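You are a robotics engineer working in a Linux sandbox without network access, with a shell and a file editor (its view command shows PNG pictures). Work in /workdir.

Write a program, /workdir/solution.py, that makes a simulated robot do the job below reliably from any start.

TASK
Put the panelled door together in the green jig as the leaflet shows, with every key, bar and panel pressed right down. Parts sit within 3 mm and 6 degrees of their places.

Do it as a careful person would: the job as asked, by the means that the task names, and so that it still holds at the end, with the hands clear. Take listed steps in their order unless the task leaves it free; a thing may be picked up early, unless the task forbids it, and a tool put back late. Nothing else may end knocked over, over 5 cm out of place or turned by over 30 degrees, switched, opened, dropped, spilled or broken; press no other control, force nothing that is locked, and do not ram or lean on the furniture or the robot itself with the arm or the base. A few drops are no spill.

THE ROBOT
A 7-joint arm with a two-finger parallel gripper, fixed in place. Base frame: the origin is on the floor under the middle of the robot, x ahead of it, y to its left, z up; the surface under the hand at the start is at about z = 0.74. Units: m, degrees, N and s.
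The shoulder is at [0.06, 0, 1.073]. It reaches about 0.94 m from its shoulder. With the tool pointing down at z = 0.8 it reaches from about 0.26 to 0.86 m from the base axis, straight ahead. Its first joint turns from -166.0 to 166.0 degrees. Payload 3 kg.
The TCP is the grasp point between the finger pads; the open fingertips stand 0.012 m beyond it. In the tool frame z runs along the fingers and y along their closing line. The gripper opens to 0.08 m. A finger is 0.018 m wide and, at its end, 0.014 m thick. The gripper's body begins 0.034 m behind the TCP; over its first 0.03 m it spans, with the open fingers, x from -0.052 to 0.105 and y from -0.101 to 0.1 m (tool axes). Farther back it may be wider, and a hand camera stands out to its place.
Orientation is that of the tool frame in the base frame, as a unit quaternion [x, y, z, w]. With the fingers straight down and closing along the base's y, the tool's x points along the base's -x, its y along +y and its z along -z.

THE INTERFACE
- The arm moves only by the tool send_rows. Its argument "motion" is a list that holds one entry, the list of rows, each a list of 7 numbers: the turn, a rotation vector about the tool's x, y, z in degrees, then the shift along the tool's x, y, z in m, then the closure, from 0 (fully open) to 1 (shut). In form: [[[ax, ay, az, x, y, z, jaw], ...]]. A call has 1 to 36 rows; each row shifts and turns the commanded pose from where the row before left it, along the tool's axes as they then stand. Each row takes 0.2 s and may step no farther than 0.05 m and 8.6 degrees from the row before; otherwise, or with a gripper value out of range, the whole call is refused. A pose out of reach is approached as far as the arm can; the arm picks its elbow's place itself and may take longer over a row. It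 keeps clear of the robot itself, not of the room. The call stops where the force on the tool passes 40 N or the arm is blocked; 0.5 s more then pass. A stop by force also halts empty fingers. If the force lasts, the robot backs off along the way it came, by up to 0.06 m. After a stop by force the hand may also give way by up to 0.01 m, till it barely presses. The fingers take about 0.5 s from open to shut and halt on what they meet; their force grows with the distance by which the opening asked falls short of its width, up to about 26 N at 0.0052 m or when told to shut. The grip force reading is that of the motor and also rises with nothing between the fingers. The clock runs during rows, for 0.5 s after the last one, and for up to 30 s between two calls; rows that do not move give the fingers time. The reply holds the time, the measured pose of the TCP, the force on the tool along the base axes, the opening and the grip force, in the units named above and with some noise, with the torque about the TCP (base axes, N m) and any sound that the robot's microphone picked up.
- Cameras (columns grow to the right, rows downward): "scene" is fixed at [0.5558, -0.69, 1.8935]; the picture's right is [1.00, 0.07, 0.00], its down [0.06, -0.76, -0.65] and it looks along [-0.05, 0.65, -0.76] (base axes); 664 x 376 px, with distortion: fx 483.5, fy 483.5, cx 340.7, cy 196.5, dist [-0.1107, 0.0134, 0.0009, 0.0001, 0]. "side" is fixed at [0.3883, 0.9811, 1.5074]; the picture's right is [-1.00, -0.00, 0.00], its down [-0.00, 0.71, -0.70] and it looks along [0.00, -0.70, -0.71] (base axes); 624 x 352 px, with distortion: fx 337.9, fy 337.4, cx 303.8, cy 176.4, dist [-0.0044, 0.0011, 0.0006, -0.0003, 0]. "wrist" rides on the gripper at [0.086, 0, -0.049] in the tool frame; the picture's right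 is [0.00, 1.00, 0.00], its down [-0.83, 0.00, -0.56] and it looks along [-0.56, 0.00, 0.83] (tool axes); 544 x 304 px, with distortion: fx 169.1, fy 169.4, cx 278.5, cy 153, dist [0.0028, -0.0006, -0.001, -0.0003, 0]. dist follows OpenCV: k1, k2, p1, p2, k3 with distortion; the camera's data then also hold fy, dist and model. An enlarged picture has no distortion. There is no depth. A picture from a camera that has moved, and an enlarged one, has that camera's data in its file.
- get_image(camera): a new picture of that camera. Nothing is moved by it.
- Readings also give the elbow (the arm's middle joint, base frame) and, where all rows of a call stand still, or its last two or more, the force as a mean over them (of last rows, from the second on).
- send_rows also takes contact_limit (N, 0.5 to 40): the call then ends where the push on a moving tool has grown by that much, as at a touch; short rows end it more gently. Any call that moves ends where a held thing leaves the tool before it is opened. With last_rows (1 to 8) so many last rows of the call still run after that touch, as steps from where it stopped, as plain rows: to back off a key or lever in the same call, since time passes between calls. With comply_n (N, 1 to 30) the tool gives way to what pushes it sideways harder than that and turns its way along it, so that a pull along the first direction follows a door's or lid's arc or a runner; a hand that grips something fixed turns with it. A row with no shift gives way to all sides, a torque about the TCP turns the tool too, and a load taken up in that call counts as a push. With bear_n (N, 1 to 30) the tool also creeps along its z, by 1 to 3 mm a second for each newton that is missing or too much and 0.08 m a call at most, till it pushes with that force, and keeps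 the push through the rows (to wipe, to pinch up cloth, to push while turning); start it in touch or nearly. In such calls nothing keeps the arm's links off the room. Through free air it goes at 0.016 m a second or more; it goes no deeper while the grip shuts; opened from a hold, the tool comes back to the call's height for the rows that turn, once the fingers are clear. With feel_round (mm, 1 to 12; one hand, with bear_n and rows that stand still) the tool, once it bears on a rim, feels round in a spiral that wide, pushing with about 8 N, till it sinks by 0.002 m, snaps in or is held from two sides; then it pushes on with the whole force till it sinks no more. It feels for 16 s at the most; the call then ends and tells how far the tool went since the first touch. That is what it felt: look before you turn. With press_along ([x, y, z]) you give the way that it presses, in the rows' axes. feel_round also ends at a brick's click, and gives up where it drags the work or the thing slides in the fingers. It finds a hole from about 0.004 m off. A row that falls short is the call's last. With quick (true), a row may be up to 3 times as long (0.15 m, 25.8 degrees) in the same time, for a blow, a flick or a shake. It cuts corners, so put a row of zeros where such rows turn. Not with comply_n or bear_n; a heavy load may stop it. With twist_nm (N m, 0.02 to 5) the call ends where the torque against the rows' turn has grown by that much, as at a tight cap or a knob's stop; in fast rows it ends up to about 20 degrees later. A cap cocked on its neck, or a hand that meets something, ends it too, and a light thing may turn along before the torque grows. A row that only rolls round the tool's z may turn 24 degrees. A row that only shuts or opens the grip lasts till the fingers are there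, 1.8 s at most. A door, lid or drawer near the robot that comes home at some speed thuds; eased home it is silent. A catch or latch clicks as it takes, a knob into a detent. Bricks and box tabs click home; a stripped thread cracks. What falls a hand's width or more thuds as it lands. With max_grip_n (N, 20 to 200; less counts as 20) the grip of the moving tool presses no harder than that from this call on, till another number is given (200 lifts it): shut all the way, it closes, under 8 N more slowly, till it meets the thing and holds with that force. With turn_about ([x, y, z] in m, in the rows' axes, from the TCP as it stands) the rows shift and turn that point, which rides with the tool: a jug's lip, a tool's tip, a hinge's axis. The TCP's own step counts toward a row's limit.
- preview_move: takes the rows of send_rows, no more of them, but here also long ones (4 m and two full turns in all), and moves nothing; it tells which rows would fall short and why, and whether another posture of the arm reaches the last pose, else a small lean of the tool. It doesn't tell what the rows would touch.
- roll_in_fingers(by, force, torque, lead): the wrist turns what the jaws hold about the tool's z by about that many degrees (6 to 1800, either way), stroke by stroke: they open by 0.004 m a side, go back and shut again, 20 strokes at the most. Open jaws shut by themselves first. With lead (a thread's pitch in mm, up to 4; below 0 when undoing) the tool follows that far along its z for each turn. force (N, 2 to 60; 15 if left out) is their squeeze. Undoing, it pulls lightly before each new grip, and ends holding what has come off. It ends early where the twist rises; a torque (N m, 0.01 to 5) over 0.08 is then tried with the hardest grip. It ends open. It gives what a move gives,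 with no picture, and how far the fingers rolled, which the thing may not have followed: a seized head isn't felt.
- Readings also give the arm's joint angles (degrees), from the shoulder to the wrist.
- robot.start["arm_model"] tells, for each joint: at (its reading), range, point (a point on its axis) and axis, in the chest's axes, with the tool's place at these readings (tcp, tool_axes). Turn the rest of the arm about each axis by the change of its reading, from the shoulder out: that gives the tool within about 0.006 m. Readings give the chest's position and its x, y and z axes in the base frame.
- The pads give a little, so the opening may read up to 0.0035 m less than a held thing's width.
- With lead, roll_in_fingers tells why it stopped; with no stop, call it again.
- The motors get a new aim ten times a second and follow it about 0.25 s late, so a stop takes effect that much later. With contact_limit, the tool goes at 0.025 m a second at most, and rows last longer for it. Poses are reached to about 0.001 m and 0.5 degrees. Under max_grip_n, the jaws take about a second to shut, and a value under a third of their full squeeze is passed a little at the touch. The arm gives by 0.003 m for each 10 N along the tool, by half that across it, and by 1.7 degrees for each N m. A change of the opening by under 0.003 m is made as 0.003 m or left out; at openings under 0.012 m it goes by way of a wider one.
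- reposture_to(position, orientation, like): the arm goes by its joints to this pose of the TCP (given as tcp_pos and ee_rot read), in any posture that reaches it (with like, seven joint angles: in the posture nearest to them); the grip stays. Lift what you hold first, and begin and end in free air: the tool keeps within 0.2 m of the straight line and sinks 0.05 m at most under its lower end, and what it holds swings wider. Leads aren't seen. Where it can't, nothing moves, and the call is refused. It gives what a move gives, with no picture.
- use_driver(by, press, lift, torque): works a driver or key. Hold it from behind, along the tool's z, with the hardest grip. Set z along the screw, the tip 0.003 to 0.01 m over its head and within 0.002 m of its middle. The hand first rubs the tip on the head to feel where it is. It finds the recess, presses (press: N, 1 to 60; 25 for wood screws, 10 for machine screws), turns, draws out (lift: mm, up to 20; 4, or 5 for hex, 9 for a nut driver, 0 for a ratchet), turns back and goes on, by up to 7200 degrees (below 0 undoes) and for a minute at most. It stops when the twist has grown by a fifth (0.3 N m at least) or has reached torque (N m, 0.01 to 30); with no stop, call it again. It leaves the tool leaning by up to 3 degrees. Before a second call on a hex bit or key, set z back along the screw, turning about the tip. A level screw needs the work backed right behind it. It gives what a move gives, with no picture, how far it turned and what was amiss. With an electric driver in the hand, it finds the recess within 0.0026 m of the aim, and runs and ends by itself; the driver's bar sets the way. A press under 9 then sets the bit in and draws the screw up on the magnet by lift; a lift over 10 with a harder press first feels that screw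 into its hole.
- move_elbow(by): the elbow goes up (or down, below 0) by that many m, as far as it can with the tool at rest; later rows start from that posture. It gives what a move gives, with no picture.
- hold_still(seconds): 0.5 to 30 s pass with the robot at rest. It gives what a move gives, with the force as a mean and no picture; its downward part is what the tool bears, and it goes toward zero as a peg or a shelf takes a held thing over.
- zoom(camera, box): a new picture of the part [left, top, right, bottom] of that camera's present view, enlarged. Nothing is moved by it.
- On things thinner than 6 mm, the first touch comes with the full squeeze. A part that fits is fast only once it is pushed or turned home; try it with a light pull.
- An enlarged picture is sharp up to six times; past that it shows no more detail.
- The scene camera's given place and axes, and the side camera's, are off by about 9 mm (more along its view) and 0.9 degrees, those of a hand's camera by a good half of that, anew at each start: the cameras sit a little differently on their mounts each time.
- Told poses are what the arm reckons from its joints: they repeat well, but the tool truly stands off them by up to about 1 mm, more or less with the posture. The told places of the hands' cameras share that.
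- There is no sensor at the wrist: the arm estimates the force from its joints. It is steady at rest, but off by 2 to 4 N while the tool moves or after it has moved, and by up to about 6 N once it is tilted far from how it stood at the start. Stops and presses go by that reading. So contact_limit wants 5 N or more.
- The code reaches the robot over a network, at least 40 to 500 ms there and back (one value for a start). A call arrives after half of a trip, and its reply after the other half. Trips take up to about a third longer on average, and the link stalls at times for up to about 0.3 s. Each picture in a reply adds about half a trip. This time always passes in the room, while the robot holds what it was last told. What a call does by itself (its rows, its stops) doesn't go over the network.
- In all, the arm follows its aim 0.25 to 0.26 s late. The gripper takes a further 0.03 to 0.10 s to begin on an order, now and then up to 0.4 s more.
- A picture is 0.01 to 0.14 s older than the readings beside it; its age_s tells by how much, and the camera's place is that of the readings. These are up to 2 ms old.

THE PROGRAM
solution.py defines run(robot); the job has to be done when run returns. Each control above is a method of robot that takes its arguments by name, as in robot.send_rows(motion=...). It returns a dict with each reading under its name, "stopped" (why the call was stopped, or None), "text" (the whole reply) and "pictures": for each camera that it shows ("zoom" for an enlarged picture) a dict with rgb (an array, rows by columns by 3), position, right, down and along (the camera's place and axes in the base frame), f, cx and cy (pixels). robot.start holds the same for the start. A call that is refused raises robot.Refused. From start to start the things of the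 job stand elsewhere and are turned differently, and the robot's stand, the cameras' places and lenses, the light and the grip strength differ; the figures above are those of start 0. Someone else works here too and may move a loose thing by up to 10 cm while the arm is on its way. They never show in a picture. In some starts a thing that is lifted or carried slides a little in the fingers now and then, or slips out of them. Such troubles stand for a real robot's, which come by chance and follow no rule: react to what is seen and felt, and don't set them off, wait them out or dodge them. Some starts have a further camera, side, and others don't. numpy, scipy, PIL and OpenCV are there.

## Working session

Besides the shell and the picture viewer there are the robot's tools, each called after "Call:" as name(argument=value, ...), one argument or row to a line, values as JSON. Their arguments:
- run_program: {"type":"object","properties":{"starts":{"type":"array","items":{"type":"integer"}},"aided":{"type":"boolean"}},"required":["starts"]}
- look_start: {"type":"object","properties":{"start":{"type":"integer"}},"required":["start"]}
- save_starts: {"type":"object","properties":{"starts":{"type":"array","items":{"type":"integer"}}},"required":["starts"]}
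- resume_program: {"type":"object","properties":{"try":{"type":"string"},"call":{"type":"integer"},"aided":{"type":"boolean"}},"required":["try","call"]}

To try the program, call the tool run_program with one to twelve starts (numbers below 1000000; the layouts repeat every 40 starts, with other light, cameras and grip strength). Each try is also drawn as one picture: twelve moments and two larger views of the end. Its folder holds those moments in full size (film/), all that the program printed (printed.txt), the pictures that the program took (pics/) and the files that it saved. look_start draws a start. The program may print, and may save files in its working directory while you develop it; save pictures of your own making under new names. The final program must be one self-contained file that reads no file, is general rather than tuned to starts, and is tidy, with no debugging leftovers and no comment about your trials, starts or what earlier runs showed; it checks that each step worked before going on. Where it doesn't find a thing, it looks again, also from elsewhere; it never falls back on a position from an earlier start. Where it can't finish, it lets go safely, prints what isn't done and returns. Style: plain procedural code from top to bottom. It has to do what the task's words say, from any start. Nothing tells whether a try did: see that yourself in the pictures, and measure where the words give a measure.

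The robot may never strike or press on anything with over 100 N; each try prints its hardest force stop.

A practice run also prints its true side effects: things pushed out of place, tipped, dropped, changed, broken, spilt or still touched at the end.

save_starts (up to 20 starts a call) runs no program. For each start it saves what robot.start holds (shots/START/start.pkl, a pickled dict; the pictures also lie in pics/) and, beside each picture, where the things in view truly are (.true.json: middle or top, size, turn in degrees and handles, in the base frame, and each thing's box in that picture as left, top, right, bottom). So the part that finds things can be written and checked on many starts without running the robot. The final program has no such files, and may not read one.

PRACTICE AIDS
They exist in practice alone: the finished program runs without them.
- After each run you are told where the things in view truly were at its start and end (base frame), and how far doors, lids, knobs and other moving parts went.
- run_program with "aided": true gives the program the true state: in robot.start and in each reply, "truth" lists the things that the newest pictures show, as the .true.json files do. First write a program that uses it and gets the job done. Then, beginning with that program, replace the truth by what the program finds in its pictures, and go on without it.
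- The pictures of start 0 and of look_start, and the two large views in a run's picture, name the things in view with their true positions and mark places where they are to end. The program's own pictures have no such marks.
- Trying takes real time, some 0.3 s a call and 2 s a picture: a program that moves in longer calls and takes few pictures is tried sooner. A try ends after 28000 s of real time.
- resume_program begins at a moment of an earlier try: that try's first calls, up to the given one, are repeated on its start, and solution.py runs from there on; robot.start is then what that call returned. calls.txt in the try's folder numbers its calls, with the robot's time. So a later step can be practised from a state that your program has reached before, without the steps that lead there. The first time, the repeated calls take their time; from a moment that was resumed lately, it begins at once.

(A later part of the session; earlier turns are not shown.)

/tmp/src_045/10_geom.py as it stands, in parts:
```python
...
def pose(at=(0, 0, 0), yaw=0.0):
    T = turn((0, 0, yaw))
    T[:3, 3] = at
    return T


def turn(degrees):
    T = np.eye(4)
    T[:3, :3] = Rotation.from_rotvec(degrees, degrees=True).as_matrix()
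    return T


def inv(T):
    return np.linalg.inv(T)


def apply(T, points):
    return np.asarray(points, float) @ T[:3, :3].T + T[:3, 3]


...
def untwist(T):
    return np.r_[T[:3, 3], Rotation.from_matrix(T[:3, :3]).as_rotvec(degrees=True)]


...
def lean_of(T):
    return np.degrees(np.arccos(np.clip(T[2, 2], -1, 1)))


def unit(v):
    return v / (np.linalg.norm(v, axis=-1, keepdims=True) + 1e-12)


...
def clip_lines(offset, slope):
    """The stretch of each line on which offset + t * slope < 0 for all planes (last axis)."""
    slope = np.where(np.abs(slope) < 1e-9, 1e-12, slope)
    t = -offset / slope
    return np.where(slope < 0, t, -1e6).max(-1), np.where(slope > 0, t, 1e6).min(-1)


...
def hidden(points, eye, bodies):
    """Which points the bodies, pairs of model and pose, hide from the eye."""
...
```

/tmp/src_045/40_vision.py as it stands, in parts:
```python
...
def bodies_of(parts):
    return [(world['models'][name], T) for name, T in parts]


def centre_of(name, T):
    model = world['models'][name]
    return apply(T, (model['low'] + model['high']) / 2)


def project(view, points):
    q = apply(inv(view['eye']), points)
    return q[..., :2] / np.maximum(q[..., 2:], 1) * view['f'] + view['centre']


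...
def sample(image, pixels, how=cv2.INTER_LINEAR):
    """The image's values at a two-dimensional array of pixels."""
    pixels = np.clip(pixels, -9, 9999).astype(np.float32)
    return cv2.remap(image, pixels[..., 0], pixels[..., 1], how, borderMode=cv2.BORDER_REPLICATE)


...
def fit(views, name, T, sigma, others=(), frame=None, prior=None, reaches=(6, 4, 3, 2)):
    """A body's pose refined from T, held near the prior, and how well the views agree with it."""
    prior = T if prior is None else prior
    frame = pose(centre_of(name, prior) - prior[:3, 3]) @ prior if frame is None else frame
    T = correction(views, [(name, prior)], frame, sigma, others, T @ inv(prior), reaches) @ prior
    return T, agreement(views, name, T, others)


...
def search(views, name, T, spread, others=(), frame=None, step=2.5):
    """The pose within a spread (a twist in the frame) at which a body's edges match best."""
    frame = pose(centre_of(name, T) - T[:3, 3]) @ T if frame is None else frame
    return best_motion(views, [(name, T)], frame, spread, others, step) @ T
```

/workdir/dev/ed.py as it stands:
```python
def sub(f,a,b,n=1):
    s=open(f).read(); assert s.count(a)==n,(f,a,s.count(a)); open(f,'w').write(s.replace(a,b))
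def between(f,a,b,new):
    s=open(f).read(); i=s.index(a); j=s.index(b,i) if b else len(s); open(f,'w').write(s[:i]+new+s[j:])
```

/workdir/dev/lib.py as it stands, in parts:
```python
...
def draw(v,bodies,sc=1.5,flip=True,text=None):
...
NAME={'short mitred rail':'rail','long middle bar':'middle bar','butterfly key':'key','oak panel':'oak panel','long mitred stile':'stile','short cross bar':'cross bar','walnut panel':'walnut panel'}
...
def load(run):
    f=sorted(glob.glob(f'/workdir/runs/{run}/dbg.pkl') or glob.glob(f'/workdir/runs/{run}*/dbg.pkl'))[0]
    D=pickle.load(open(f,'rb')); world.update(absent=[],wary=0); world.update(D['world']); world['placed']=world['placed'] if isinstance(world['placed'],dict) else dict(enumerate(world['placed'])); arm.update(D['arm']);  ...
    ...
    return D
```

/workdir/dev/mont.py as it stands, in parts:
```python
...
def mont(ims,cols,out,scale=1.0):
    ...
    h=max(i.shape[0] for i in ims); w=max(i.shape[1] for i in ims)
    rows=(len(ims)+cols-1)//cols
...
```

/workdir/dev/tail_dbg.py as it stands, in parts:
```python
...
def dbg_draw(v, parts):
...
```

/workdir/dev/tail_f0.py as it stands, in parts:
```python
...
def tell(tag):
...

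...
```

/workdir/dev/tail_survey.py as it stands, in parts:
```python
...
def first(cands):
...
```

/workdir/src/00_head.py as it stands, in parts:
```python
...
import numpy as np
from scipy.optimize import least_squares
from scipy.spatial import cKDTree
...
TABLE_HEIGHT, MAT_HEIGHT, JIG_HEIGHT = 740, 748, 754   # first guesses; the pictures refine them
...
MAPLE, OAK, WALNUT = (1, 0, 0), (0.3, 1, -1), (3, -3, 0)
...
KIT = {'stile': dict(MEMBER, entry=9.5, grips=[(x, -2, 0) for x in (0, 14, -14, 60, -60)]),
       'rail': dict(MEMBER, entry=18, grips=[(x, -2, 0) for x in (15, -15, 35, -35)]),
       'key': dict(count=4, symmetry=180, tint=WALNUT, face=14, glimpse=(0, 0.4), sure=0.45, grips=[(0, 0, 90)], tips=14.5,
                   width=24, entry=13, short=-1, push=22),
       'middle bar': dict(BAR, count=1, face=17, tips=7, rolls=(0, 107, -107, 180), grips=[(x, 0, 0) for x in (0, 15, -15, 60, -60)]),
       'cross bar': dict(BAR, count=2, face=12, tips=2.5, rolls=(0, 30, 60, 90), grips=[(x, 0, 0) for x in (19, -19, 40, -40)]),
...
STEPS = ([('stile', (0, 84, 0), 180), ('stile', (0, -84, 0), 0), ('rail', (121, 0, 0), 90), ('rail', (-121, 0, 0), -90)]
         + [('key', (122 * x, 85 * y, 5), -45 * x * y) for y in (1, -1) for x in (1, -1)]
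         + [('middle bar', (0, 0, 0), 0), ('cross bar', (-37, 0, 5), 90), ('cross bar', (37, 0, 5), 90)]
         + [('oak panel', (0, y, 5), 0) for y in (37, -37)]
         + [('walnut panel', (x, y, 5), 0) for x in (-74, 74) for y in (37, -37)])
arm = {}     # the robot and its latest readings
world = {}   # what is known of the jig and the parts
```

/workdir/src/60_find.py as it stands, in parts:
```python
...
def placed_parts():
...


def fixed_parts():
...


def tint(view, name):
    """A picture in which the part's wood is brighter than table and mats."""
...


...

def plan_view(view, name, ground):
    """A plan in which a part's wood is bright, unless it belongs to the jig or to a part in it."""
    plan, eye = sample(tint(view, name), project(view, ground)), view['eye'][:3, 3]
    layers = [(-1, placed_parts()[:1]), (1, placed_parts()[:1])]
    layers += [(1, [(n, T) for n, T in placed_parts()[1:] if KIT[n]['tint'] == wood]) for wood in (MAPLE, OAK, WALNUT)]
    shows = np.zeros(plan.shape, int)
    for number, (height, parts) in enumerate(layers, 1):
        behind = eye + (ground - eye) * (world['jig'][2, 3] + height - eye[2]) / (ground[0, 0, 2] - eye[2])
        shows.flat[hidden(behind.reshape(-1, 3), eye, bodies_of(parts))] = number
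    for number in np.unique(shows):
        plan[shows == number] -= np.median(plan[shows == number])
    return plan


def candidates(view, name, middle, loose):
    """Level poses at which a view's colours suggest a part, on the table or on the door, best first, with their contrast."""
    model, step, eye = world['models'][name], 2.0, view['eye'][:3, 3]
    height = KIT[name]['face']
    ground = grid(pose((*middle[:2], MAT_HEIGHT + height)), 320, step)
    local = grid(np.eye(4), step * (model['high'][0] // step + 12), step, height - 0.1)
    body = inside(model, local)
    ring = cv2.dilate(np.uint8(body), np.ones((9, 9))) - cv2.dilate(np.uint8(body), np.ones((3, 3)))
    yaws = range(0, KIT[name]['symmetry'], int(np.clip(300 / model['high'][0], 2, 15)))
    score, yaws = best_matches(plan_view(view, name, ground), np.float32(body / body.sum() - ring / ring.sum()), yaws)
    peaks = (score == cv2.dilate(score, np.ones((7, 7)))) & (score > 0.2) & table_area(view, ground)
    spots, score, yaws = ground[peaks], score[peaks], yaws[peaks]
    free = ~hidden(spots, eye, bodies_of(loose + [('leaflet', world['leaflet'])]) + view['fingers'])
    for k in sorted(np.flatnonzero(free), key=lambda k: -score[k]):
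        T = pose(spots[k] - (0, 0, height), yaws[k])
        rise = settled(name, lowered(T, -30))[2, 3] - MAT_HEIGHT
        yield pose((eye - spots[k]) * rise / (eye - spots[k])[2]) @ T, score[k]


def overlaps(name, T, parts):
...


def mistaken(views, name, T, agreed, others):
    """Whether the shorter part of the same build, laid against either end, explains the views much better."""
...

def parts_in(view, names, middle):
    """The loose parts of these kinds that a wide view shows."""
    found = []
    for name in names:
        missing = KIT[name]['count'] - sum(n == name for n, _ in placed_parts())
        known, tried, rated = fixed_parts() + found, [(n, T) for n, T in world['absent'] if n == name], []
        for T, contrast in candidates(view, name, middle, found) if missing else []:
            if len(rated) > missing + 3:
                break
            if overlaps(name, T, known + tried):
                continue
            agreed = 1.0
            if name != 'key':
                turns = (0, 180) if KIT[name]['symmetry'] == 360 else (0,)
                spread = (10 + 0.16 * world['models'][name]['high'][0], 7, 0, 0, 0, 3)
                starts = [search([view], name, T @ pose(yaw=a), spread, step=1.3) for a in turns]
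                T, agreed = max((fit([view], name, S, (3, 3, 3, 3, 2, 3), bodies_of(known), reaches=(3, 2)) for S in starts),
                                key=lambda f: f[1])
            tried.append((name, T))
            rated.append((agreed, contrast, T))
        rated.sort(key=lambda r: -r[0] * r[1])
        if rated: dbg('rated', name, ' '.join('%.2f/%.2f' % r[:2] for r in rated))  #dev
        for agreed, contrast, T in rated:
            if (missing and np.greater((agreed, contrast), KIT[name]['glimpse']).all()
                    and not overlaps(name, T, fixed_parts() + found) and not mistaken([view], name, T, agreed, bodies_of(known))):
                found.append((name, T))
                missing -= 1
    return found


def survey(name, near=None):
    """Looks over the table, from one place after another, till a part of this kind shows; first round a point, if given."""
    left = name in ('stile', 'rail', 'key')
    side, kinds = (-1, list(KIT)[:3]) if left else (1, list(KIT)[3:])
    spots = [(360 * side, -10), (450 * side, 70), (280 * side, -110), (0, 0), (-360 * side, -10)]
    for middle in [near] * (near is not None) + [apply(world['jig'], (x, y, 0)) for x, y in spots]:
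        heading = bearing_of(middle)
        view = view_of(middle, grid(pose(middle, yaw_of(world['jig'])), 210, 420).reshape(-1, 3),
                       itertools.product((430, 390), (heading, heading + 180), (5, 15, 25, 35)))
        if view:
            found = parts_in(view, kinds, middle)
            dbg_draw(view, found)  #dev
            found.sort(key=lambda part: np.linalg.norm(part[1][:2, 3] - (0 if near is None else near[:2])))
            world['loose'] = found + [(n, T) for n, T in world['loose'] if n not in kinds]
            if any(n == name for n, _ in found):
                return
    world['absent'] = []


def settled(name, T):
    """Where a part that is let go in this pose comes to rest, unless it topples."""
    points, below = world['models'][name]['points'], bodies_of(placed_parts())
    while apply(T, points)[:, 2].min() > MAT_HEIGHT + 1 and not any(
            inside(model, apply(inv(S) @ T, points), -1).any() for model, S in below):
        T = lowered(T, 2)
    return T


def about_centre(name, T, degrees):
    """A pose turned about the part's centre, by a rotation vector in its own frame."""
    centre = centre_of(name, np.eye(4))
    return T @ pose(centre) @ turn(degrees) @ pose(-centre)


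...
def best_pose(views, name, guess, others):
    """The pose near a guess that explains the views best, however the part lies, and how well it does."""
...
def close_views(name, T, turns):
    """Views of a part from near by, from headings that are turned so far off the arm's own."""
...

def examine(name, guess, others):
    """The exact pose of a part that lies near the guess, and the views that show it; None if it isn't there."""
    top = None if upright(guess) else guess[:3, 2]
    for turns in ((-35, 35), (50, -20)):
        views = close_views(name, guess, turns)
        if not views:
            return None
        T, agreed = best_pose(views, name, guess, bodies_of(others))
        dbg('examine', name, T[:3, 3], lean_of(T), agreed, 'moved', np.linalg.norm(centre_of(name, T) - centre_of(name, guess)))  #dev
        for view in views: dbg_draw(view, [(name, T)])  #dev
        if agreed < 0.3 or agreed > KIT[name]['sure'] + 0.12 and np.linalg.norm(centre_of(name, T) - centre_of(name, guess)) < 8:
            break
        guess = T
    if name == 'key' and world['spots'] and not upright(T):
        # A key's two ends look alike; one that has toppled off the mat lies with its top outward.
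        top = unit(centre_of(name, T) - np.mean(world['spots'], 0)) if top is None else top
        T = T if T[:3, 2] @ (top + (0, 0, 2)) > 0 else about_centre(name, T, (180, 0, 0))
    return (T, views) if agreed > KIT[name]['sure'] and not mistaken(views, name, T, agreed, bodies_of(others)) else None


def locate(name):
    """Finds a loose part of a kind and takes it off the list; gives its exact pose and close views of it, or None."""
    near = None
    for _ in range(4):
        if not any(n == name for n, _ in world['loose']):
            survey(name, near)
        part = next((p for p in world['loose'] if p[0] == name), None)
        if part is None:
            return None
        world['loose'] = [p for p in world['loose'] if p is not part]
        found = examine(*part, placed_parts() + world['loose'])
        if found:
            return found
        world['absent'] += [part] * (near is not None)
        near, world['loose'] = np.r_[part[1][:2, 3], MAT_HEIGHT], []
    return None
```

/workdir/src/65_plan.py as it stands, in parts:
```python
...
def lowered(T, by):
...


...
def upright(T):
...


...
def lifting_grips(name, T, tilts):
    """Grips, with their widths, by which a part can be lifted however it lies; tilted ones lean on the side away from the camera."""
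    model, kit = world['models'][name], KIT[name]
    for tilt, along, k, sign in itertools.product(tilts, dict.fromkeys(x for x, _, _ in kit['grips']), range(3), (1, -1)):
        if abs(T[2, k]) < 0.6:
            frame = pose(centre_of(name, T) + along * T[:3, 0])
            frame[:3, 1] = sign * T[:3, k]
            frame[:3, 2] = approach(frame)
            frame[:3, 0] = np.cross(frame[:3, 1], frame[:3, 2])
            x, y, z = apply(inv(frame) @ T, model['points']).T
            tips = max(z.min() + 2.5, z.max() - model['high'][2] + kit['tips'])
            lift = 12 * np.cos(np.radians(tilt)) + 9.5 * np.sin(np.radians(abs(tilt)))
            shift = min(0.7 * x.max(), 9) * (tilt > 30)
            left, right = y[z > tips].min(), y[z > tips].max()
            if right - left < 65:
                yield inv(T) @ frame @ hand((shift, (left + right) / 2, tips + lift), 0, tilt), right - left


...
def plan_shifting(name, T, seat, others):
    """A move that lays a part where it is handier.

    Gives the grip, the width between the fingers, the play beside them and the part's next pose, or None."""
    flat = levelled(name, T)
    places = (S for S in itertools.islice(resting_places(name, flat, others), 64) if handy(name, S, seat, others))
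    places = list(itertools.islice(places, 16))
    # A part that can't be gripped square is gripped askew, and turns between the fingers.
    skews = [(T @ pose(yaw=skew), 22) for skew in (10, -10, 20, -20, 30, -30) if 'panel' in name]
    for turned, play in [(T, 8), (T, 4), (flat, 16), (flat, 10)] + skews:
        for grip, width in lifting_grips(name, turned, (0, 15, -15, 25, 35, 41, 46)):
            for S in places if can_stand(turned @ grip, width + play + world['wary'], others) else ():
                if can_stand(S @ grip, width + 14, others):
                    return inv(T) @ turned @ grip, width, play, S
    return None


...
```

View /tmp/a.png

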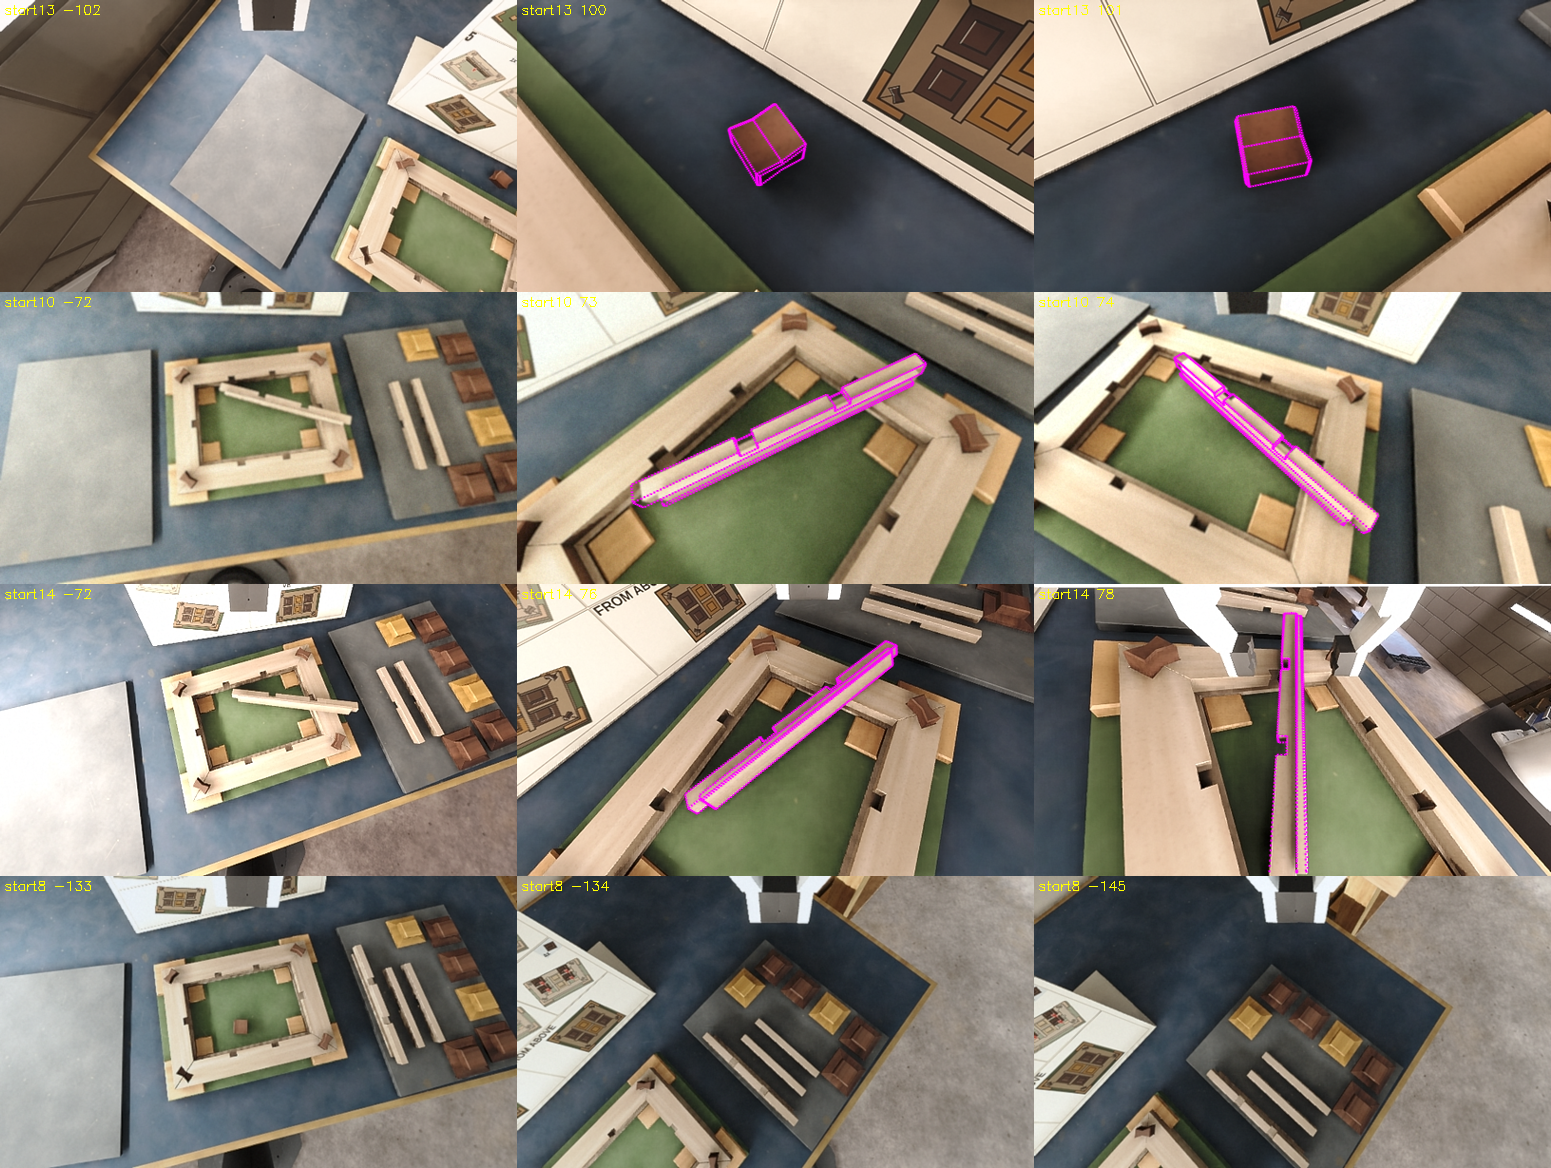

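```bash
cd /workdir && export OMP_NUM_THREADS=1 && awk "/===== 6 /{f=1} /===== 7 /{f=0} f" runs/050_start8/dbg.txt | grep -E 'DROP|LOST|plan|examine|rated|grip|last look|-- call' | cut -c1-150 | head -24; awk "/===== 7 /{f=1} f" runs/050_start8/dbg.txt | grep -E 'plan|examine key \[ ?4[23].* -[678].\.|grip|last look' | cut -c1-150 | head -30
cat > /tmp/t2.py <<'E'
exec(open('/workdir/dev/lib.py').read())
D=load('050_start8'); w,a=D['snaps'][472]; world.update(w); print([(n,T[:3,3]) for n,T in world['absent']])
v=D['views'][133]
for k,(T,c) in zip(range(8),candidates(v,'key',world['jig'][:3,3],[])): print(T[:3,3],c,overlaps('key',T,fixed_parts()))
E
python /tmp/t2.py
```

```text
369|v99 -- call 367
373|v101 examine key [290.77 233.34 745.53] 0.60 0.81 moved 3.18
373|v101 plan fit [   0.      0.     26.5  -127.28  127.28    0.  ] (24, 10)
376|v102 last look [290.72 233.46 746.06] 0.52 0.47
380|v102 grip 23.10 [-0.58 -0.49  0.06 -0.13  0.22 -0.22] [0.1 0.3 2.1]
383|v102 DROP key [112.16 -81.96  43.4 ] 121.15
384|v102 -- call 382
388|v104 examine key [ 373.49 -215.11  767.01] 17.91 0.27 moved 19.89
390|v105 rated key 1.00/0.52 1.00/0.36 1.00/0.35 1.00/0.35 1.00/0.33 1.00/0.33
394|v107 examine key [ 386.01 -233.88  768.16] 0.72 0.15 moved 15.16
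396|v108 rated key 1.00/0.56 1.00/0.53 1.00/0.53 1.00/0.51 1.00/0.51 1.00/0.50
400|v110 examine key [ 348.78 -552.94  762.15] 90.53 0.32 moved 15.35
404|v112 examine key [ 343.76 -547.63  776.35] 59.29 0.29 moved 22.17
406|v113 rated key 1.00/0.59 1.00/0.56 1.00/0.56 1.00/0.55 1.00/0.55 1.00/0.55
410|v115 examine key [ 341.72 -505.86  764.25] 89.39 0.29 moved 8.14
410|v115 -- call 408
412|v116 rated key 1.00/0.47 1.00/0.34 1.00/0.28 1.00/0.28 1.00/0.27 1.00/0.27
416|v118 examine key [409.57 197.12 752.73] 90.18 0.71 moved 9.83
420|v120 examine key [409.46 197.   753.12] 89.97 0.74 moved 0.47
420|v120 plan shift [ -0.    11.67  21.26 101.51 101.51 -40.99] (np.float64(24.000000000000057), 8)
424|v121 last look [409.16 197.12 753.91] 89.59 0.57
428|v121 grip 23.10 [ 0.35  0.32  0.03  0.07  0.18 -0.02] [ 0.6 -0.8  3.6]
436|v122 -- call 434
441|v124 examine key [460.74 363.15 745.1 ] 0.42 0.77 moved 4.87
688|v236 plan shift [  0.    -8.99  12.09 -67.33 -67.33 -70.51] (np.float64(24.000000000000007), 8)
691|v237 last look [ 357.87 -428.91  755.9 ] 92.34 0.31
695|v237 grip 11.20 [ 0.72 -1.48 -1.72  0.25  0.45  0.25] [-0.9 -2.3  6.2]
842|v309 plan shift [  0.    11.76  21.7  101.91 101.91 -40.52] (np.float64(24.0), 8)
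845|v310 last look [395.23  -3.77 769.9 ] 88.24 0.41
849|v310 grip 0.00 [ 2.72 -0.64 -3.77  0.08 -0.22  0.07] [-0.8 -1.2  2.5]
862|v315 plan shift [  0.   -11.95  21.16 -99.77  99.77  42.99] (np.float64(24.0), 8)
865|v316 last look [410.02  11.05 772.07] 90.16 0.19
875|v321 plan shift [ -0.    11.82  21.47  98.71  98.71 -44.17] (np.float64(23.999999999999996), 8)
878|v322 last look [409.45  10.74 770.71] 88.99 0.22
904|v335 plan shift [  0.    11.76  21.78 102.1  102.1  -40.3 ] (np.float64(24.0), 8)
907|v336 last look [396.36  -3.98 770.19] 88.33 0.31
911|v336 grip 0.00 [ 2.94  0.11 -3.12 -0.1  -0.15  0.03] [-1.4 -1.9  3. ]
[('key', array([381.83,  32.79, 768.  ])), ('key', array([515.33,   7.35, 756.  ])), ('key', array([408.7 ,   7.38, 756.  ])), ('key', array([ 397.36, -239.91,  760.  ])), ('key', array([ 333.36, -541.91,  748.  ])), ('key', array([ 333.36, -511.91,  748.  ]))]
[430.48 -73.58 750.  ] 0.8477667 True
[380.91  29.02 768.  ] 0.51041186 False
[510.1   59.78 750.  ] 0.4323738 True
[416.55  59.78 750.  ] 0.42647925 True
[522.67   0.89 756.  ] 0.41269058 False
[405.67   0.45 768.  ] 0.39250636 False
[352.86  -5.9  750.  ] 0.38355666 True
[575.79  -5.9  750.  ] 0.38051933 True
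```

```bash
cd /workdir && export OMP_NUM_THREADS=1 && cp -r src /tmp/src_050 && python - <<'E'
exec(open('dev/ed.py').read())
sub('src/00_head.py','import least_squares','import least_squares, linprog')
between('src/60_find.py','def settled(','def about_centre(','''def ground_under(points):
    """The height of the door or the jig, or else of the mats, under each point."""
    heights = np.full(len(points), float(MAT_HEIGHT))
    for model, T in bodies_of(placed_parts()):
        planes = model['planes']
        lo, hi = clip_lines(np.einsum('nc,kmc->nkm', apply(inv(T), points), planes[..., :3]) + planes[..., 3], planes[..., 2])
        heights = np.maximum(heights, np.where(hi > lo, points[:, 2:] + hi, 0).max(1))
    return heights


def settled(name, T):
    """Where a part that is let go in this pose comes to rest, flat or leaning, unless it topples."""
    points, centre = apply(T, world['models'][name]['points']), centre_of(name, T)
    sink, x, y = linprog((-1, 0, 0), np.c_[np.ones(len(points)), (centre - points)[:, :2]], points[:, 2] - ground_under(points),
                         bounds=[(None, None), (-0.3, 0.3), (-0.3, 0.3)]).x
    return pose(centre - (0, 0, sink)) @ turn(np.degrees((y, -x, 0))) @ pose(-centre) @ T


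''')
sub('src/60_find.py','''        rise = settled(name, lowered(T, -30))[2, 3] - MAT_HEIGHT
        yield pose((eye - spots[k]) * rise / (eye - spots[k])[2]) @ T, score[k]''','''        rise = settled(name, T)[2, 3] - MAT_HEIGHT
        yield settled(name, pose((eye - spots[k]) * rise / (eye - spots[k])[2]) @ T), score[k]''')
sub('src/65_plan.py','''            x, y, z = apply(inv(frame) @ T, model['points']).T
''','''            points = apply(inv(frame) @ T, model['points'])
            x, y, z = points[np.abs(points[:, 0]) < 18].T
''')
sub('src/65_plan.py','''    skews = [(T @ pose(yaw=skew), 22) for skew in (10, -10, 20, -20, 30, -30) if 'panel' in name]''',
'''    skews = [(about_centre(name, T, skew * T[2, :3]), 22) for skew in (10, -10, 20, -20, 30, -30, 40, -40) if KIT[name]['tint'] != MAPLE]''')
E
cat > /tmp/t2.py <<'E'
exec(open('/workdir/dev/lib.py').read())
def dbg(*a): print(*a)
def snap(D,n):
    w,a=D['snaps'][n]; world.update(w); arm.update(a)
D=load('050_start8'); snap(D,472); world['absent']=[]
v=D['views'][133]; t=time.time()
print([(n,T[:3,3]) for n,T in parts_in(v,['stile','rail','walnut panel','key'],world['jig'][:3,3])], time.time()-t)
print([(n,T[:3,3]) for n,T in parts_in(D['views'][134],['stile','rail','walnut panel','key'],apply(world['jig'],(360,-10,0)))], time.time()-t)
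D=load('050_start13'); snap(D,383)
T=[p for n,p in D['draws'] if n==101][-1][0][1]; print(apply(inv(world['jig']),centre_of('key',T)), apply(inv(world['leaflet']),centre_of('key',T)), (inv(world['jig'])@T)[:3,:3])
t=time.time(); p=plan_shifting('key',T,pose(*STEPS[7][1:]),placed_parts()); print(p and (untwist(p[0]),p[1:3]),time.time()-t)
ims=[]
for run,n,vs in (('050_start10',336,(70,72,73)),('050_start14',331,(70,72,76))):
    D=load(run); snap(D,n); V=D['views']
    g=world['loose'][0][1]; g=settled('middle bar',g); t=time.time()
    T,ag=best_pose([V[vs[0]],V[vs[0]+1]],'middle bar',g,bodies_of(placed_parts())); print('first',T[:3,3],lean_of(T),ag,time.time()-t); ims.append(draw(V[vs[0]],[('middle bar',T)],1))
    f=parts_in(V[vs[1]],['middle bar'],g[:3,3]); ims.append(draw(V[vs[1]],f,1))
    if f:
        T,ag=best_pose([V[vs[2]],V[vs[2]+1]],'middle bar',f[0][1],bodies_of(placed_parts())); print(centre_of('middle bar',T),lean_of(T),ag,time.time()-t); ims.append(draw(V[vs[2]],[('middle bar',T)],1))
mont(ims,3,'/tmp/a.png')
E
python /tmp/t2.py
```

```text
rated walnut panel 0.29/0.28 0.26/0.26 0.20/0.28 0.24/0.23 0.13/0.21
rated key 1.00/0.85 1.00/0.51 1.00/0.43 1.00/0.43 1.00/0.41
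[('key', array([430.47, -73.61, 752.76]))] 1.1599466800689697
rated walnut panel 0.79/0.98 0.81/0.90 0.74/0.94 0.68/0.96 0.94/0.64 0.91/0.64 0.42/0.32 0.21/0.25
rated key 1.00/0.58 1.00/0.52 1.00/0.50 1.00/0.50 1.00/0.47
[('walnut panel', array([ 311.36, -530.84,  748.1 ])), ('walnut panel', array([ 297.93, -459.01,  747.9 ])), ('walnut panel', array([ 535.39, -526.15,  748.19])), ('walnut panel', array([ 447.4 , -527.66,  748.13])), ('key', array([ 477.06, -501.56,  748.  ]))] 2.1394739151000977
[ 64.2  162.68  -7.61] [ 34.1  -14.23  35.91] [[ 0.3  -0.01  0.95]
 [ 0.95 -0.02 -0.3 ]
 [ 0.02  1.    0.  ]]
(array([   0.18,    8.75,   12.5 ,   19.27, -116.15,  115.71]), (np.float64(25.000000000000014), 22)) 0.431746244430542
first [572.86 376.04 775.71] 133.73667616878524 0.28273415297801285 2.144148111343384
rated middle bar 0.83/0.38 0.26/0.49 0.23/0.52 0.22/0.32 0.16/0.35
[611.38 351.6  774.52] 7.314498483417997 0.5466189315508101 5.495928049087524
first [ 486.99 -125.5   799.33] 172.18807883998693 0.2719522634053911 2.2400834560394287
rated middle bar 0.33/0.56 0.26/0.67 0.40/0.39 0.30/0.44 0.23/0.49
[ 649.37 -275.67  738.39] 1.4762486922996585 0.0 4.884357213973999
```

View /tmp/a.png

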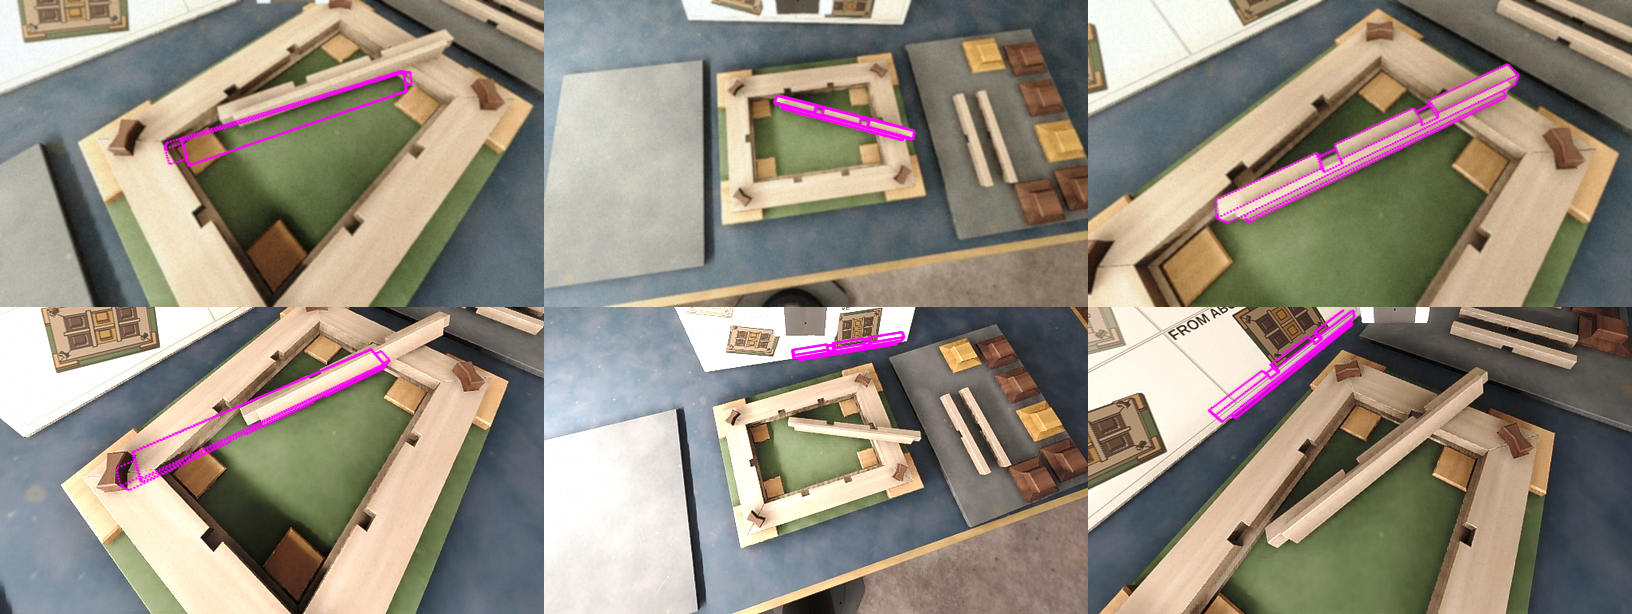

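```bash
cd /workdir && export OMP_NUM_THREADS=1 && python - <<'E'
exec(open('dev/ed.py').read())
between('src/60_find.py','def plan_view(','def candidates(','''def plan_view(view, name, ground):
    """A plan in which a part's wood is bright, unless it belongs to the jig, to a part in it or to the leaflet."""
    plan, eye = sample(tint(view, name), project(view, ground)), view['eye'][:3, 3]
    jig, *door, leaflet = fixed_parts()
    layers = [(-14, [leaflet]), (-1, [jig]), (1, [jig])]
    layers += [(1, [(n, T) for n, T in door if KIT[n]['tint'] == wood]) for wood in (MAPLE, OAK, WALNUT)]
    shows = np.zeros(plan.shape, int)
    for number, (height, parts) in enumerate(layers, 1):
        behind = eye + (ground - eye) * (world['jig'][2, 3] + height - eye[2]) / (ground[0, 0, 2] - eye[2])
        shows.flat[hidden(behind.reshape(-1, 3), eye, bodies_of(parts))] = number
    for number in np.unique(shows):
        plan[shows == number] -= np.median(plan[shows == number])
    return plan * (shows != 1)


''')
between('src/60_find.py','def parts_in(','def survey(','''def glimpsed(view, name, T, others):
    """A part's pose near a rough one, as a wide view has it, and how well the view agrees; a key is too small to tell."""
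    spread, fits = (10 + 0.16 * world['models'][name]['high'][0], 7, 0, 0, 0, 3), []
    turns = [(0, 0, 180 * k) for k in range(1 + (KIT[name]['symmetry'] == 360))] + [(a, 0, 0) for a in KIT[name].get('rolls', ())[1:]]
    for degrees in turns if name != 'key' else ():
        if not degrees[0] or fits[0][1] < 0.7:
            S = settled(name, about_centre(name, T, degrees))
            S = search([view], name, S, spread, frame=pose(centre_of(name, T) - T[:3, 3]) @ T, step=1.3)
            fits.append(fit([view], name, S, (3, 3, 3, 3, 2, 3), bodies_of(others), reaches=(3, 2)))
    return max(fits, key=lambda f: f[1], default=(T, 1.0))


def parts_in(view, names, middle):
    """The loose parts of these kinds that a wide view shows."""
    found = []
    for name in names:
        missing = KIT[name]['count'] - sum(n == name for n, _ in placed_parts())
        known, tried, rated = fixed_parts() + found, [(n, T) for n, T in world['absent'] if n == name], []
        for T, contrast in candidates(view, name, middle, found) if missing else []:
            if len(rated) > missing + 3:
                break
            if not overlaps(name, T, known + tried):
                T, agreed = glimpsed(view, name, T, known)
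                tried.append((name, T))
                rated.append((agreed, contrast, T))
        rated.sort(key=lambda r: -r[0] * r[1])
        if rated: dbg('rated', name, ' '.join('%.2f/%.2f' % r[:2] for r in rated))  #dev
        for agreed, contrast, T in rated:
            if (missing and np.greater((agreed, contrast), KIT[name]['glimpse']).all()
                    and not overlaps(name, T, fixed_parts() + found) and not mistaken([view], name, T, agreed, bodies_of(known))):
                found.append((name, T))
                missing -= 1
    return found


''')
sub('src/60_find.py','''    side, kinds = (-1, list(KIT)[:3]) if left else (1, list(KIT)[3:])
''','''    side, kinds = (-1, list(KIT)[:3]) if left else (1, list(KIT)[3:])
    if name == 'key':
        # A panel's corner could pass for a key, so the panels are found first.
        kinds[2:2] = ['oak panel', 'walnut panel']
''')
between('src/60_find.py','def examine(',None,'''def examine(name, guess, others):
    """The exact pose of a part that lies near the guess, and the views that show it; None if it isn't there."""
    top, looks = None if upright(guess) else guess[:3, 2], [(guess, 0.0, [])]
    for turns in ((-35, 35), (50, -20)):
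        views = close_views(name, guess, turns)
        T, agreed = best_pose(views, name, guess, bodies_of(others)) if views else (guess, 0.0)
        looks.append((T, agreed, views))
        dbg('examine', name, T[:3, 3], lean_of(T), agreed, 'moved', np.linalg.norm(centre_of(name, T) - centre_of(name, guess)))  #dev
        for view in views: dbg_draw(view, [(name, T)])  #dev
        if agreed < 0.3 or agreed > KIT[name]['sure'] + 0.12 and np.linalg.norm(centre_of(name, T) - centre_of(name, guess)) < 8:
            break
        guess = T
    T, agreed, views = max(looks, key=lambda look: look[1])
    if name == 'key' and world['spots'] and not upright(T):
        # A key's two ends look alike; one that has toppled off the mat lies with its top outward.
        top = unit(centre_of(name, T) - np.mean(world['spots'], 0)) if top is None else top
        T = T if T[:3, 2] @ (top + (0, 0, 2)) > 0 else about_centre(name, T, (180, 0, 0))
    return (T, views) if agreed > KIT[name]['sure'] and not mistaken(views, name, T, agreed, bodies_of(others)) else None


def locate(name):
    """Finds a loose part of a kind and takes it off the list; gives its exact pose and close views of it, or None."""
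    near, fresh = None, False
    for _ in range(4):
        if not any(n == name for n, _ in world['loose']):
            survey(name, near)
            fresh = True
        part = next((p for p in world['loose'] if p[0] == name), None)
        if part is None:
            return None
        world['loose'] = [p for p in world['loose'] if p is not part]
        found = examine(*part, placed_parts() + world['loose'])
        if found:
            return found
        if fresh:
            world['absent'].append(part)
        else:
            near, world['loose'] = np.r_[part[1][:2, 3], MAT_HEIGHT], []
    return None
''')
E
python /tmp/t2.py; ls dev/*.py
```

```text
rated walnut panel 0.32/0.20 0.20/0.28 0.24/0.23 0.13/0.21
rated key 1.00/0.85 1.00/0.51 1.00/0.41 1.00/0.39 1.00/0.36
[('key', array([430.47, -73.61, 752.76]))] 1.197645664215088
rated walnut panel 0.79/0.98 0.81/0.90 0.74/0.94 0.68/0.96 0.94/0.64 0.91/0.64 0.43/0.31 0.21/0.25
rated key 1.00/0.58 1.00/0.52 1.00/0.50 1.00/0.50 1.00/0.46
[('walnut panel', array([ 311.36, -530.84,  748.1 ])), ('walnut panel', array([ 297.93, -459.01,  747.9 ])), ('walnut panel', array([ 535.39, -526.15,  748.19])), ('walnut panel', array([ 447.4 , -527.66,  748.13])), ('key', array([ 477.06, -501.56,  748.  ]))] 2.3086767196655273
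[ 64.2  162.68  -7.61] [ 34.1  -14.23  35.91] [[ 0.3  -0.01  0.95]
 [ 0.95 -0.02 -0.3 ]
 [ 0.02  1.    0.  ]]
(array([   0.18,    8.75,   12.5 ,   19.27, -116.15,  115.71]), (np.float64(25.000000000000014), 22)) 0.44957566261291504
first [572.86 376.04 775.71] 133.73667616878524 0.28273415297801285 2.2370073795318604
rated middle bar 0.62/0.52 0.83/0.37 0.46/0.31 0.35/0.28 0.23/0.32
[456.95 511.73 739.69] 108.35715960548517 0.0 5.632267236709595
first [ 486.99 -125.5   799.33] 172.18807883998693 0.2719522634053911 2.2855567932128906
rated middle bar 0.87/0.38 0.48/0.67 0.48/0.49 0.46/0.43 0.52/0.34
[ 469.2  -210.05  776.85] 110.06253219769945 0.7673252360297642 5.079791784286499
dev/allz.py
dev/ba.py
dev/ba2.py
dev/ba3.py
dev/bars.py
dev/base.py
dev/cases_bar.py
dev/digest.py
dev/ed.py
dev/green.py
dev/green2.py
dev/hard.py
dev/jerr.py
dev/last.py
dev/lib.py
dev/lineup.py
dev/meas.py
dev/mont.py
dev/odd.py
dev/rival.py
dev/seq.py
dev/show.py
dev/show2.py
dev/stat_in.py
dev/stat_load.py
dev/t_bar.py
dev/t_cal.py
dev/t_det.py
dev/t_exam.py
dev/t_keys.py
dev/t_mis.py
dev/t_notch.py
dev/t_reach.py
dev/t_reach2.py
dev/t_rise.py
dev/t_sprung.py
dev/t_surv.py
dev/tail_dbg.py
dev/tail_drop.py
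dev/tail_e0.py
dev/tail_e1.py
dev/tail_e2.py
dev/tail_e3.py
dev/tail_e4.py
dev/tail_e5.py
dev/tail_e6.py
dev/tail_e7.py
dev/tail_e8.py
dev/tail_e9.py
dev/tail_exp1.py
dev/tail_exp2.py
dev/tail_exp3.py
dev/tail_exp4.py
dev/tail_f0.py
dev/tail_f1.py
dev/tail_r0.py
dev/tail_r1.py
dev/tail_r2.py
dev/tail_survey.py
dev/tr2.py
```

View /tmp/a.png

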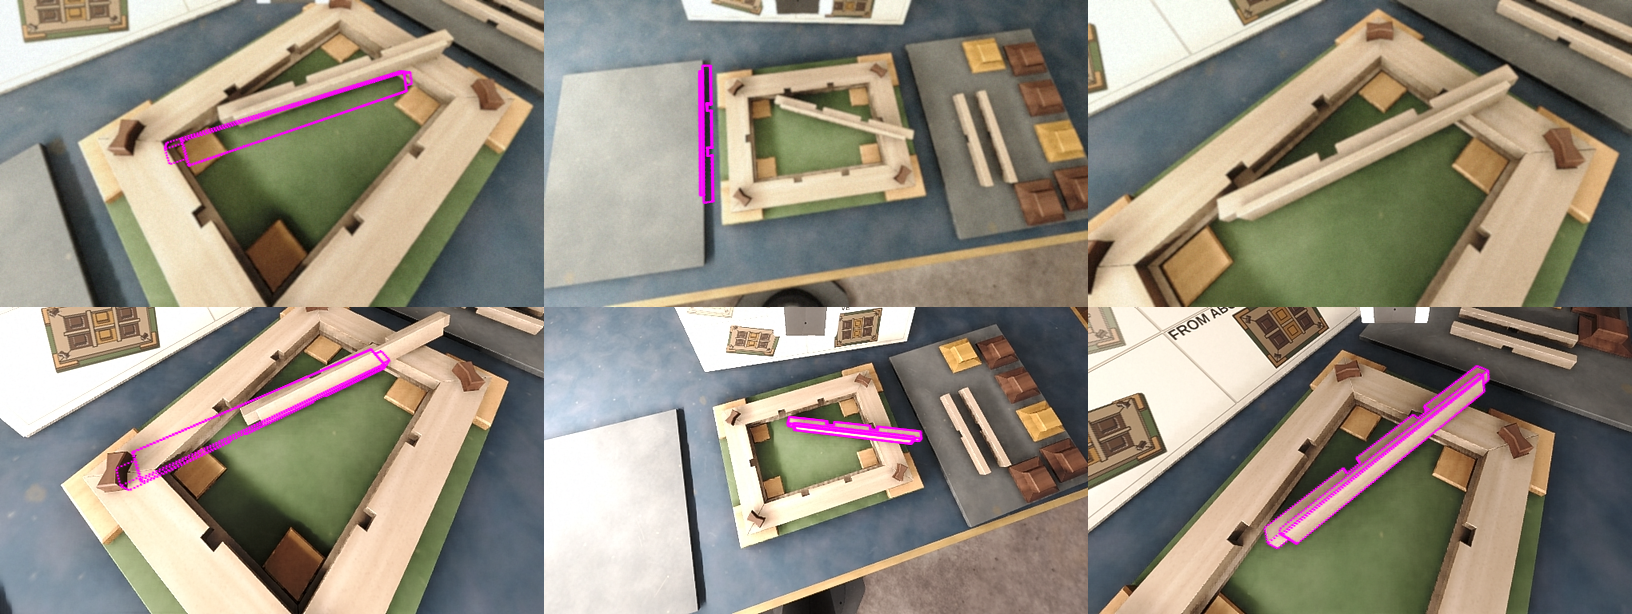

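```bash
cd /workdir && export OMP_NUM_THREADS=1 && sed -i 's/rated.sort(key=lambda r: -r\[0\] \* r\[1\])/rated.sort(key=lambda r: -r[0] ** 2 * r[1])/' src/60_find.py && cat > dev/t_surv2.py <<'E'
exec(open('/workdir/dev/lib.py').read())
import re,os
for run in sys.argv[1:]:
    D=load(run); txt=open(f'/workdir/runs/{run}/dbg.txt').read(); out=run; seen=set()
    zooms=[o for k,a,o in D['log'] if k=='zoom']
    for m in re.finditer(r'^(\d+)\|v(\d+) rated (\w+)',txt,re.M):
        vn=int(m.group(2))
        if vn in seen: continue
        seen.add(vn)
        if len(seen)>int(os.environ.get('N',3)): break
        n=max(int(x) for x in re.findall(r'-- call (\d+)',txt[:m.start()])); world.update(D['snaps'][n][0]); world['absent']=[]
        kinds=list(KIT)[:3] if m.group(3) in('stile','rail','key') else list(KIT)[3:]
        if m.group(3)=='key': kinds[2:2]=['oak panel','walnut panel']
        v=D['views'][vn]; e=v['eye']; w=e[:3,:3]@unit(np.array([0,-.2,1])); mid=e[:3,3]+w*(754-e[2,3])/w[2]
        t0=time.time(); f=parts_in(v,kinds,mid)
        t=zooms[vn]['truth']; t=t['things'] if isinstance(t,dict) else t
        T=[(NAME[x['name']],np.array(x['centre'])*1000) for x in t if x['name'] in NAME]
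        errs=[(nm,min([np.linalg.norm((centre_of(nm,S)-c)[:2]) for k,c in T if k==nm]+[999])) for nm,S in f]
        out+=' | v%d n%d %.0fs '%(vn,len(f),time.time()-t0)+' '.join('%s:%.0f'%(a[:4],b) for a,b in errs if b>8)
    print(out,flush=True)
E
(python dev/t_surv2.py $(cd runs; ls -d 045_* 049_start8*) > /tmp/s1.txt &  python dev/t_surv2.py $(cd runs; ls -d 050_* 049_start9*) > /tmp/s2.txt; wait); cat /tmp/s1.txt /tmp/s2.txt
```

```text
045_start80 | v9 n8 4s key:74 key:172 | v61 n1 1s  | v69 n9 4s 
045_start83 | v9 n8 4s key:45 | v22 n7 3s key:46 | v72 n9 5s 
045_start84 | v9 n8 4s key:46 | v66 n8 5s waln:12 | v133 n1 1s 
045_start86 | v9 n8 3s key:8 key:46 | v20 n5 3s key:274 | v49 n3 1s key:9 key:45
045_start88 | v9 n8 3s key:45 | v66 n9 4s waln:12 | v116 n3 1s 
045_start89 | v9 n8 4s key:52 | v66 n9 5s waln:11 waln:13
045_start91 | v9 n8 4s key:14 key:54 | v30 n6 2s key:14 key:55 | v87 n9 5s waln:13
045_start92 | v9 n8 4s key:47 | v13 n8 4s key:46 | v73 n9 5s waln:13
045_start94 | v9 n8 3s key:51 | v66 n9 5s waln:13 | v93 n7 3s cros:339
045_start96 | v9 n8 3s key:56 key:13
045_start97 | v9 n8 3s key:44 | v61 n1 1s  | v69 n9 5s 
045_start99 | v9 n8 3s key:47 | v62 n1 1s  | v70 n9 5s waln:11
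049_start80 | v9 n8 4s key:73 | v20 n7 3s key:73 key:79 | v44 n4 1s key:73 key:154
049_start91 | v9 n8 4s key:13 key:54 | v81 n9 4s waln:13 | v85 n9 5s 
049_start92 | v9 n8 4s key:47 | v71 n9 4s waln:13 | v98 n6 2s 
049_start94 | v9 n8 3s key:51 | v66 n9 4s 
049_start96 | v9 n8 3s key:55 key:12 | v76 n9 4s waln:12 waln:11
049_start97 | v9 n8 3s key:44 | v66 n9 5s  | v280 n1 3s 
050_start0 | v9 n8 4s key:72 | v15 n7 4s key:72 | v39 n5 2s key:69
050_start1 | v9 n8 4s key:59 | v36 n5 2s key:58 key:283 | v48 n3 1s key:59 key:449 key:380
050_start10 | v9 n8 3s key:45 | v66 n9 5s waln:12 | v72 n3 5s cros:444
050_start12 | v9 n8 3s key:48 | v29 n5 2s key:703 key:679 key:641 key:665 | v41 n4 2s rail:112 key:228 key:642 key:661
050_start13 | v9 n8 3s key:46 | v15 n6 4s key:48 | v35 n6 2s key:47
050_start14 | v9 n8 3s key:52 | v66 n9 4s waln:13 | v72 n3 6s cros:206 cros:239
050_start4 | v9 n8 4s key:47 | v66 n9 4s  | v74 n3 5s cros:240
050_start5 | v9 n8 4s key:47 | v66 n9 4s  | v86 n2 3s cros:298
050_start8 | v9 n8 3s key:45 | v22 n7 4s rail:384 key:219 key:231 key:157 key:45 | v37 n5 2s key:45
050_start9 | v9 n8 4s key:51 | v48 n9 1s waln:15 key:355 key:315 key:319 | v51 n9 2s waln:13 key:319 key:359 key:102
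```

```bash
cd /workdir && python - <<'E'
import re,glob,numpy as np,collections
S=collections.defaultdict(list)
for f in glob.glob('runs/04[1-9]_*/dbg.txt')+glob.glob('runs/050_*/dbg.txt')+glob.glob('runs/039_*/dbg.txt'):
    last=None;pend=None
    for l in open(f):
        m=re.search(r'examine (.*?) \[.*\] ([\d.]+) ([\d.]+) moved',l)
        if m: last=(m.group(1),float(m.group(3)),f)
        if ' plan ' in l and last: pend=last
        m=re.search(r' grip ([\d.]+)',l)
        if m and pend:
            w={'key':24,'stile':36,'rail':36,'middle bar':12,'cross bar':12}.get(pend[0],34)
            S[pend[0],abs(float(m.group(1))-w)<2.5].append(pend[1]); pend=None
for k in sorted(S): print(k,len(S[k]),np.sort(S[k])[:12],np.median(S[k]))
E
```

```text
('cross bar', True) 109 [0.58 0.59 0.59 0.61 0.61 0.62 0.63 0.64 0.65 0.66 0.66 0.66] 0.88
('key', False) 9 [0.45 0.48 0.49 0.55 0.72 0.74 0.78 0.81 0.83] 0.72
('key', True) 195 [0.48 0.57 0.57 0.57 0.57 0.58 0.58 0.58 0.58 0.58 0.59 0.59] 0.75
('middle bar', False) 10 [0.72 0.73 0.75 0.76 0.77 0.8  0.83 0.83 0.89 0.91] 0.785
('middle bar', True) 46 [0.6  0.65 0.67 0.7  0.7  0.73 0.74 0.74 0.74 0.74 0.75 0.76] 0.795
('oak panel', True) 67 [0.59 0.66 0.69 0.69 0.7  0.7  0.71 0.72 0.74 0.75 0.76 0.77] 0.81
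('rail', False) 1 [0.94] 0.94
('rail', True) 90 [0.75 0.79 0.8  0.8  0.8  0.81 0.82 0.82 0.82 0.83 0.83 0.83] 0.9
('stile', False) 6 [0.91 0.93 0.94 0.95 0.96 0.96] 0.945
('stile', True) 116 [0.58 0.69 0.78 0.82 0.83 0.85 0.86 0.87 0.87 0.87 0.87 0.87] 0.94
('walnut panel', True) 130 [0.53 0.58 0.59 0.61 0.61 0.61 0.62 0.63 0.64 0.66 0.66 0.67] 0.78
```

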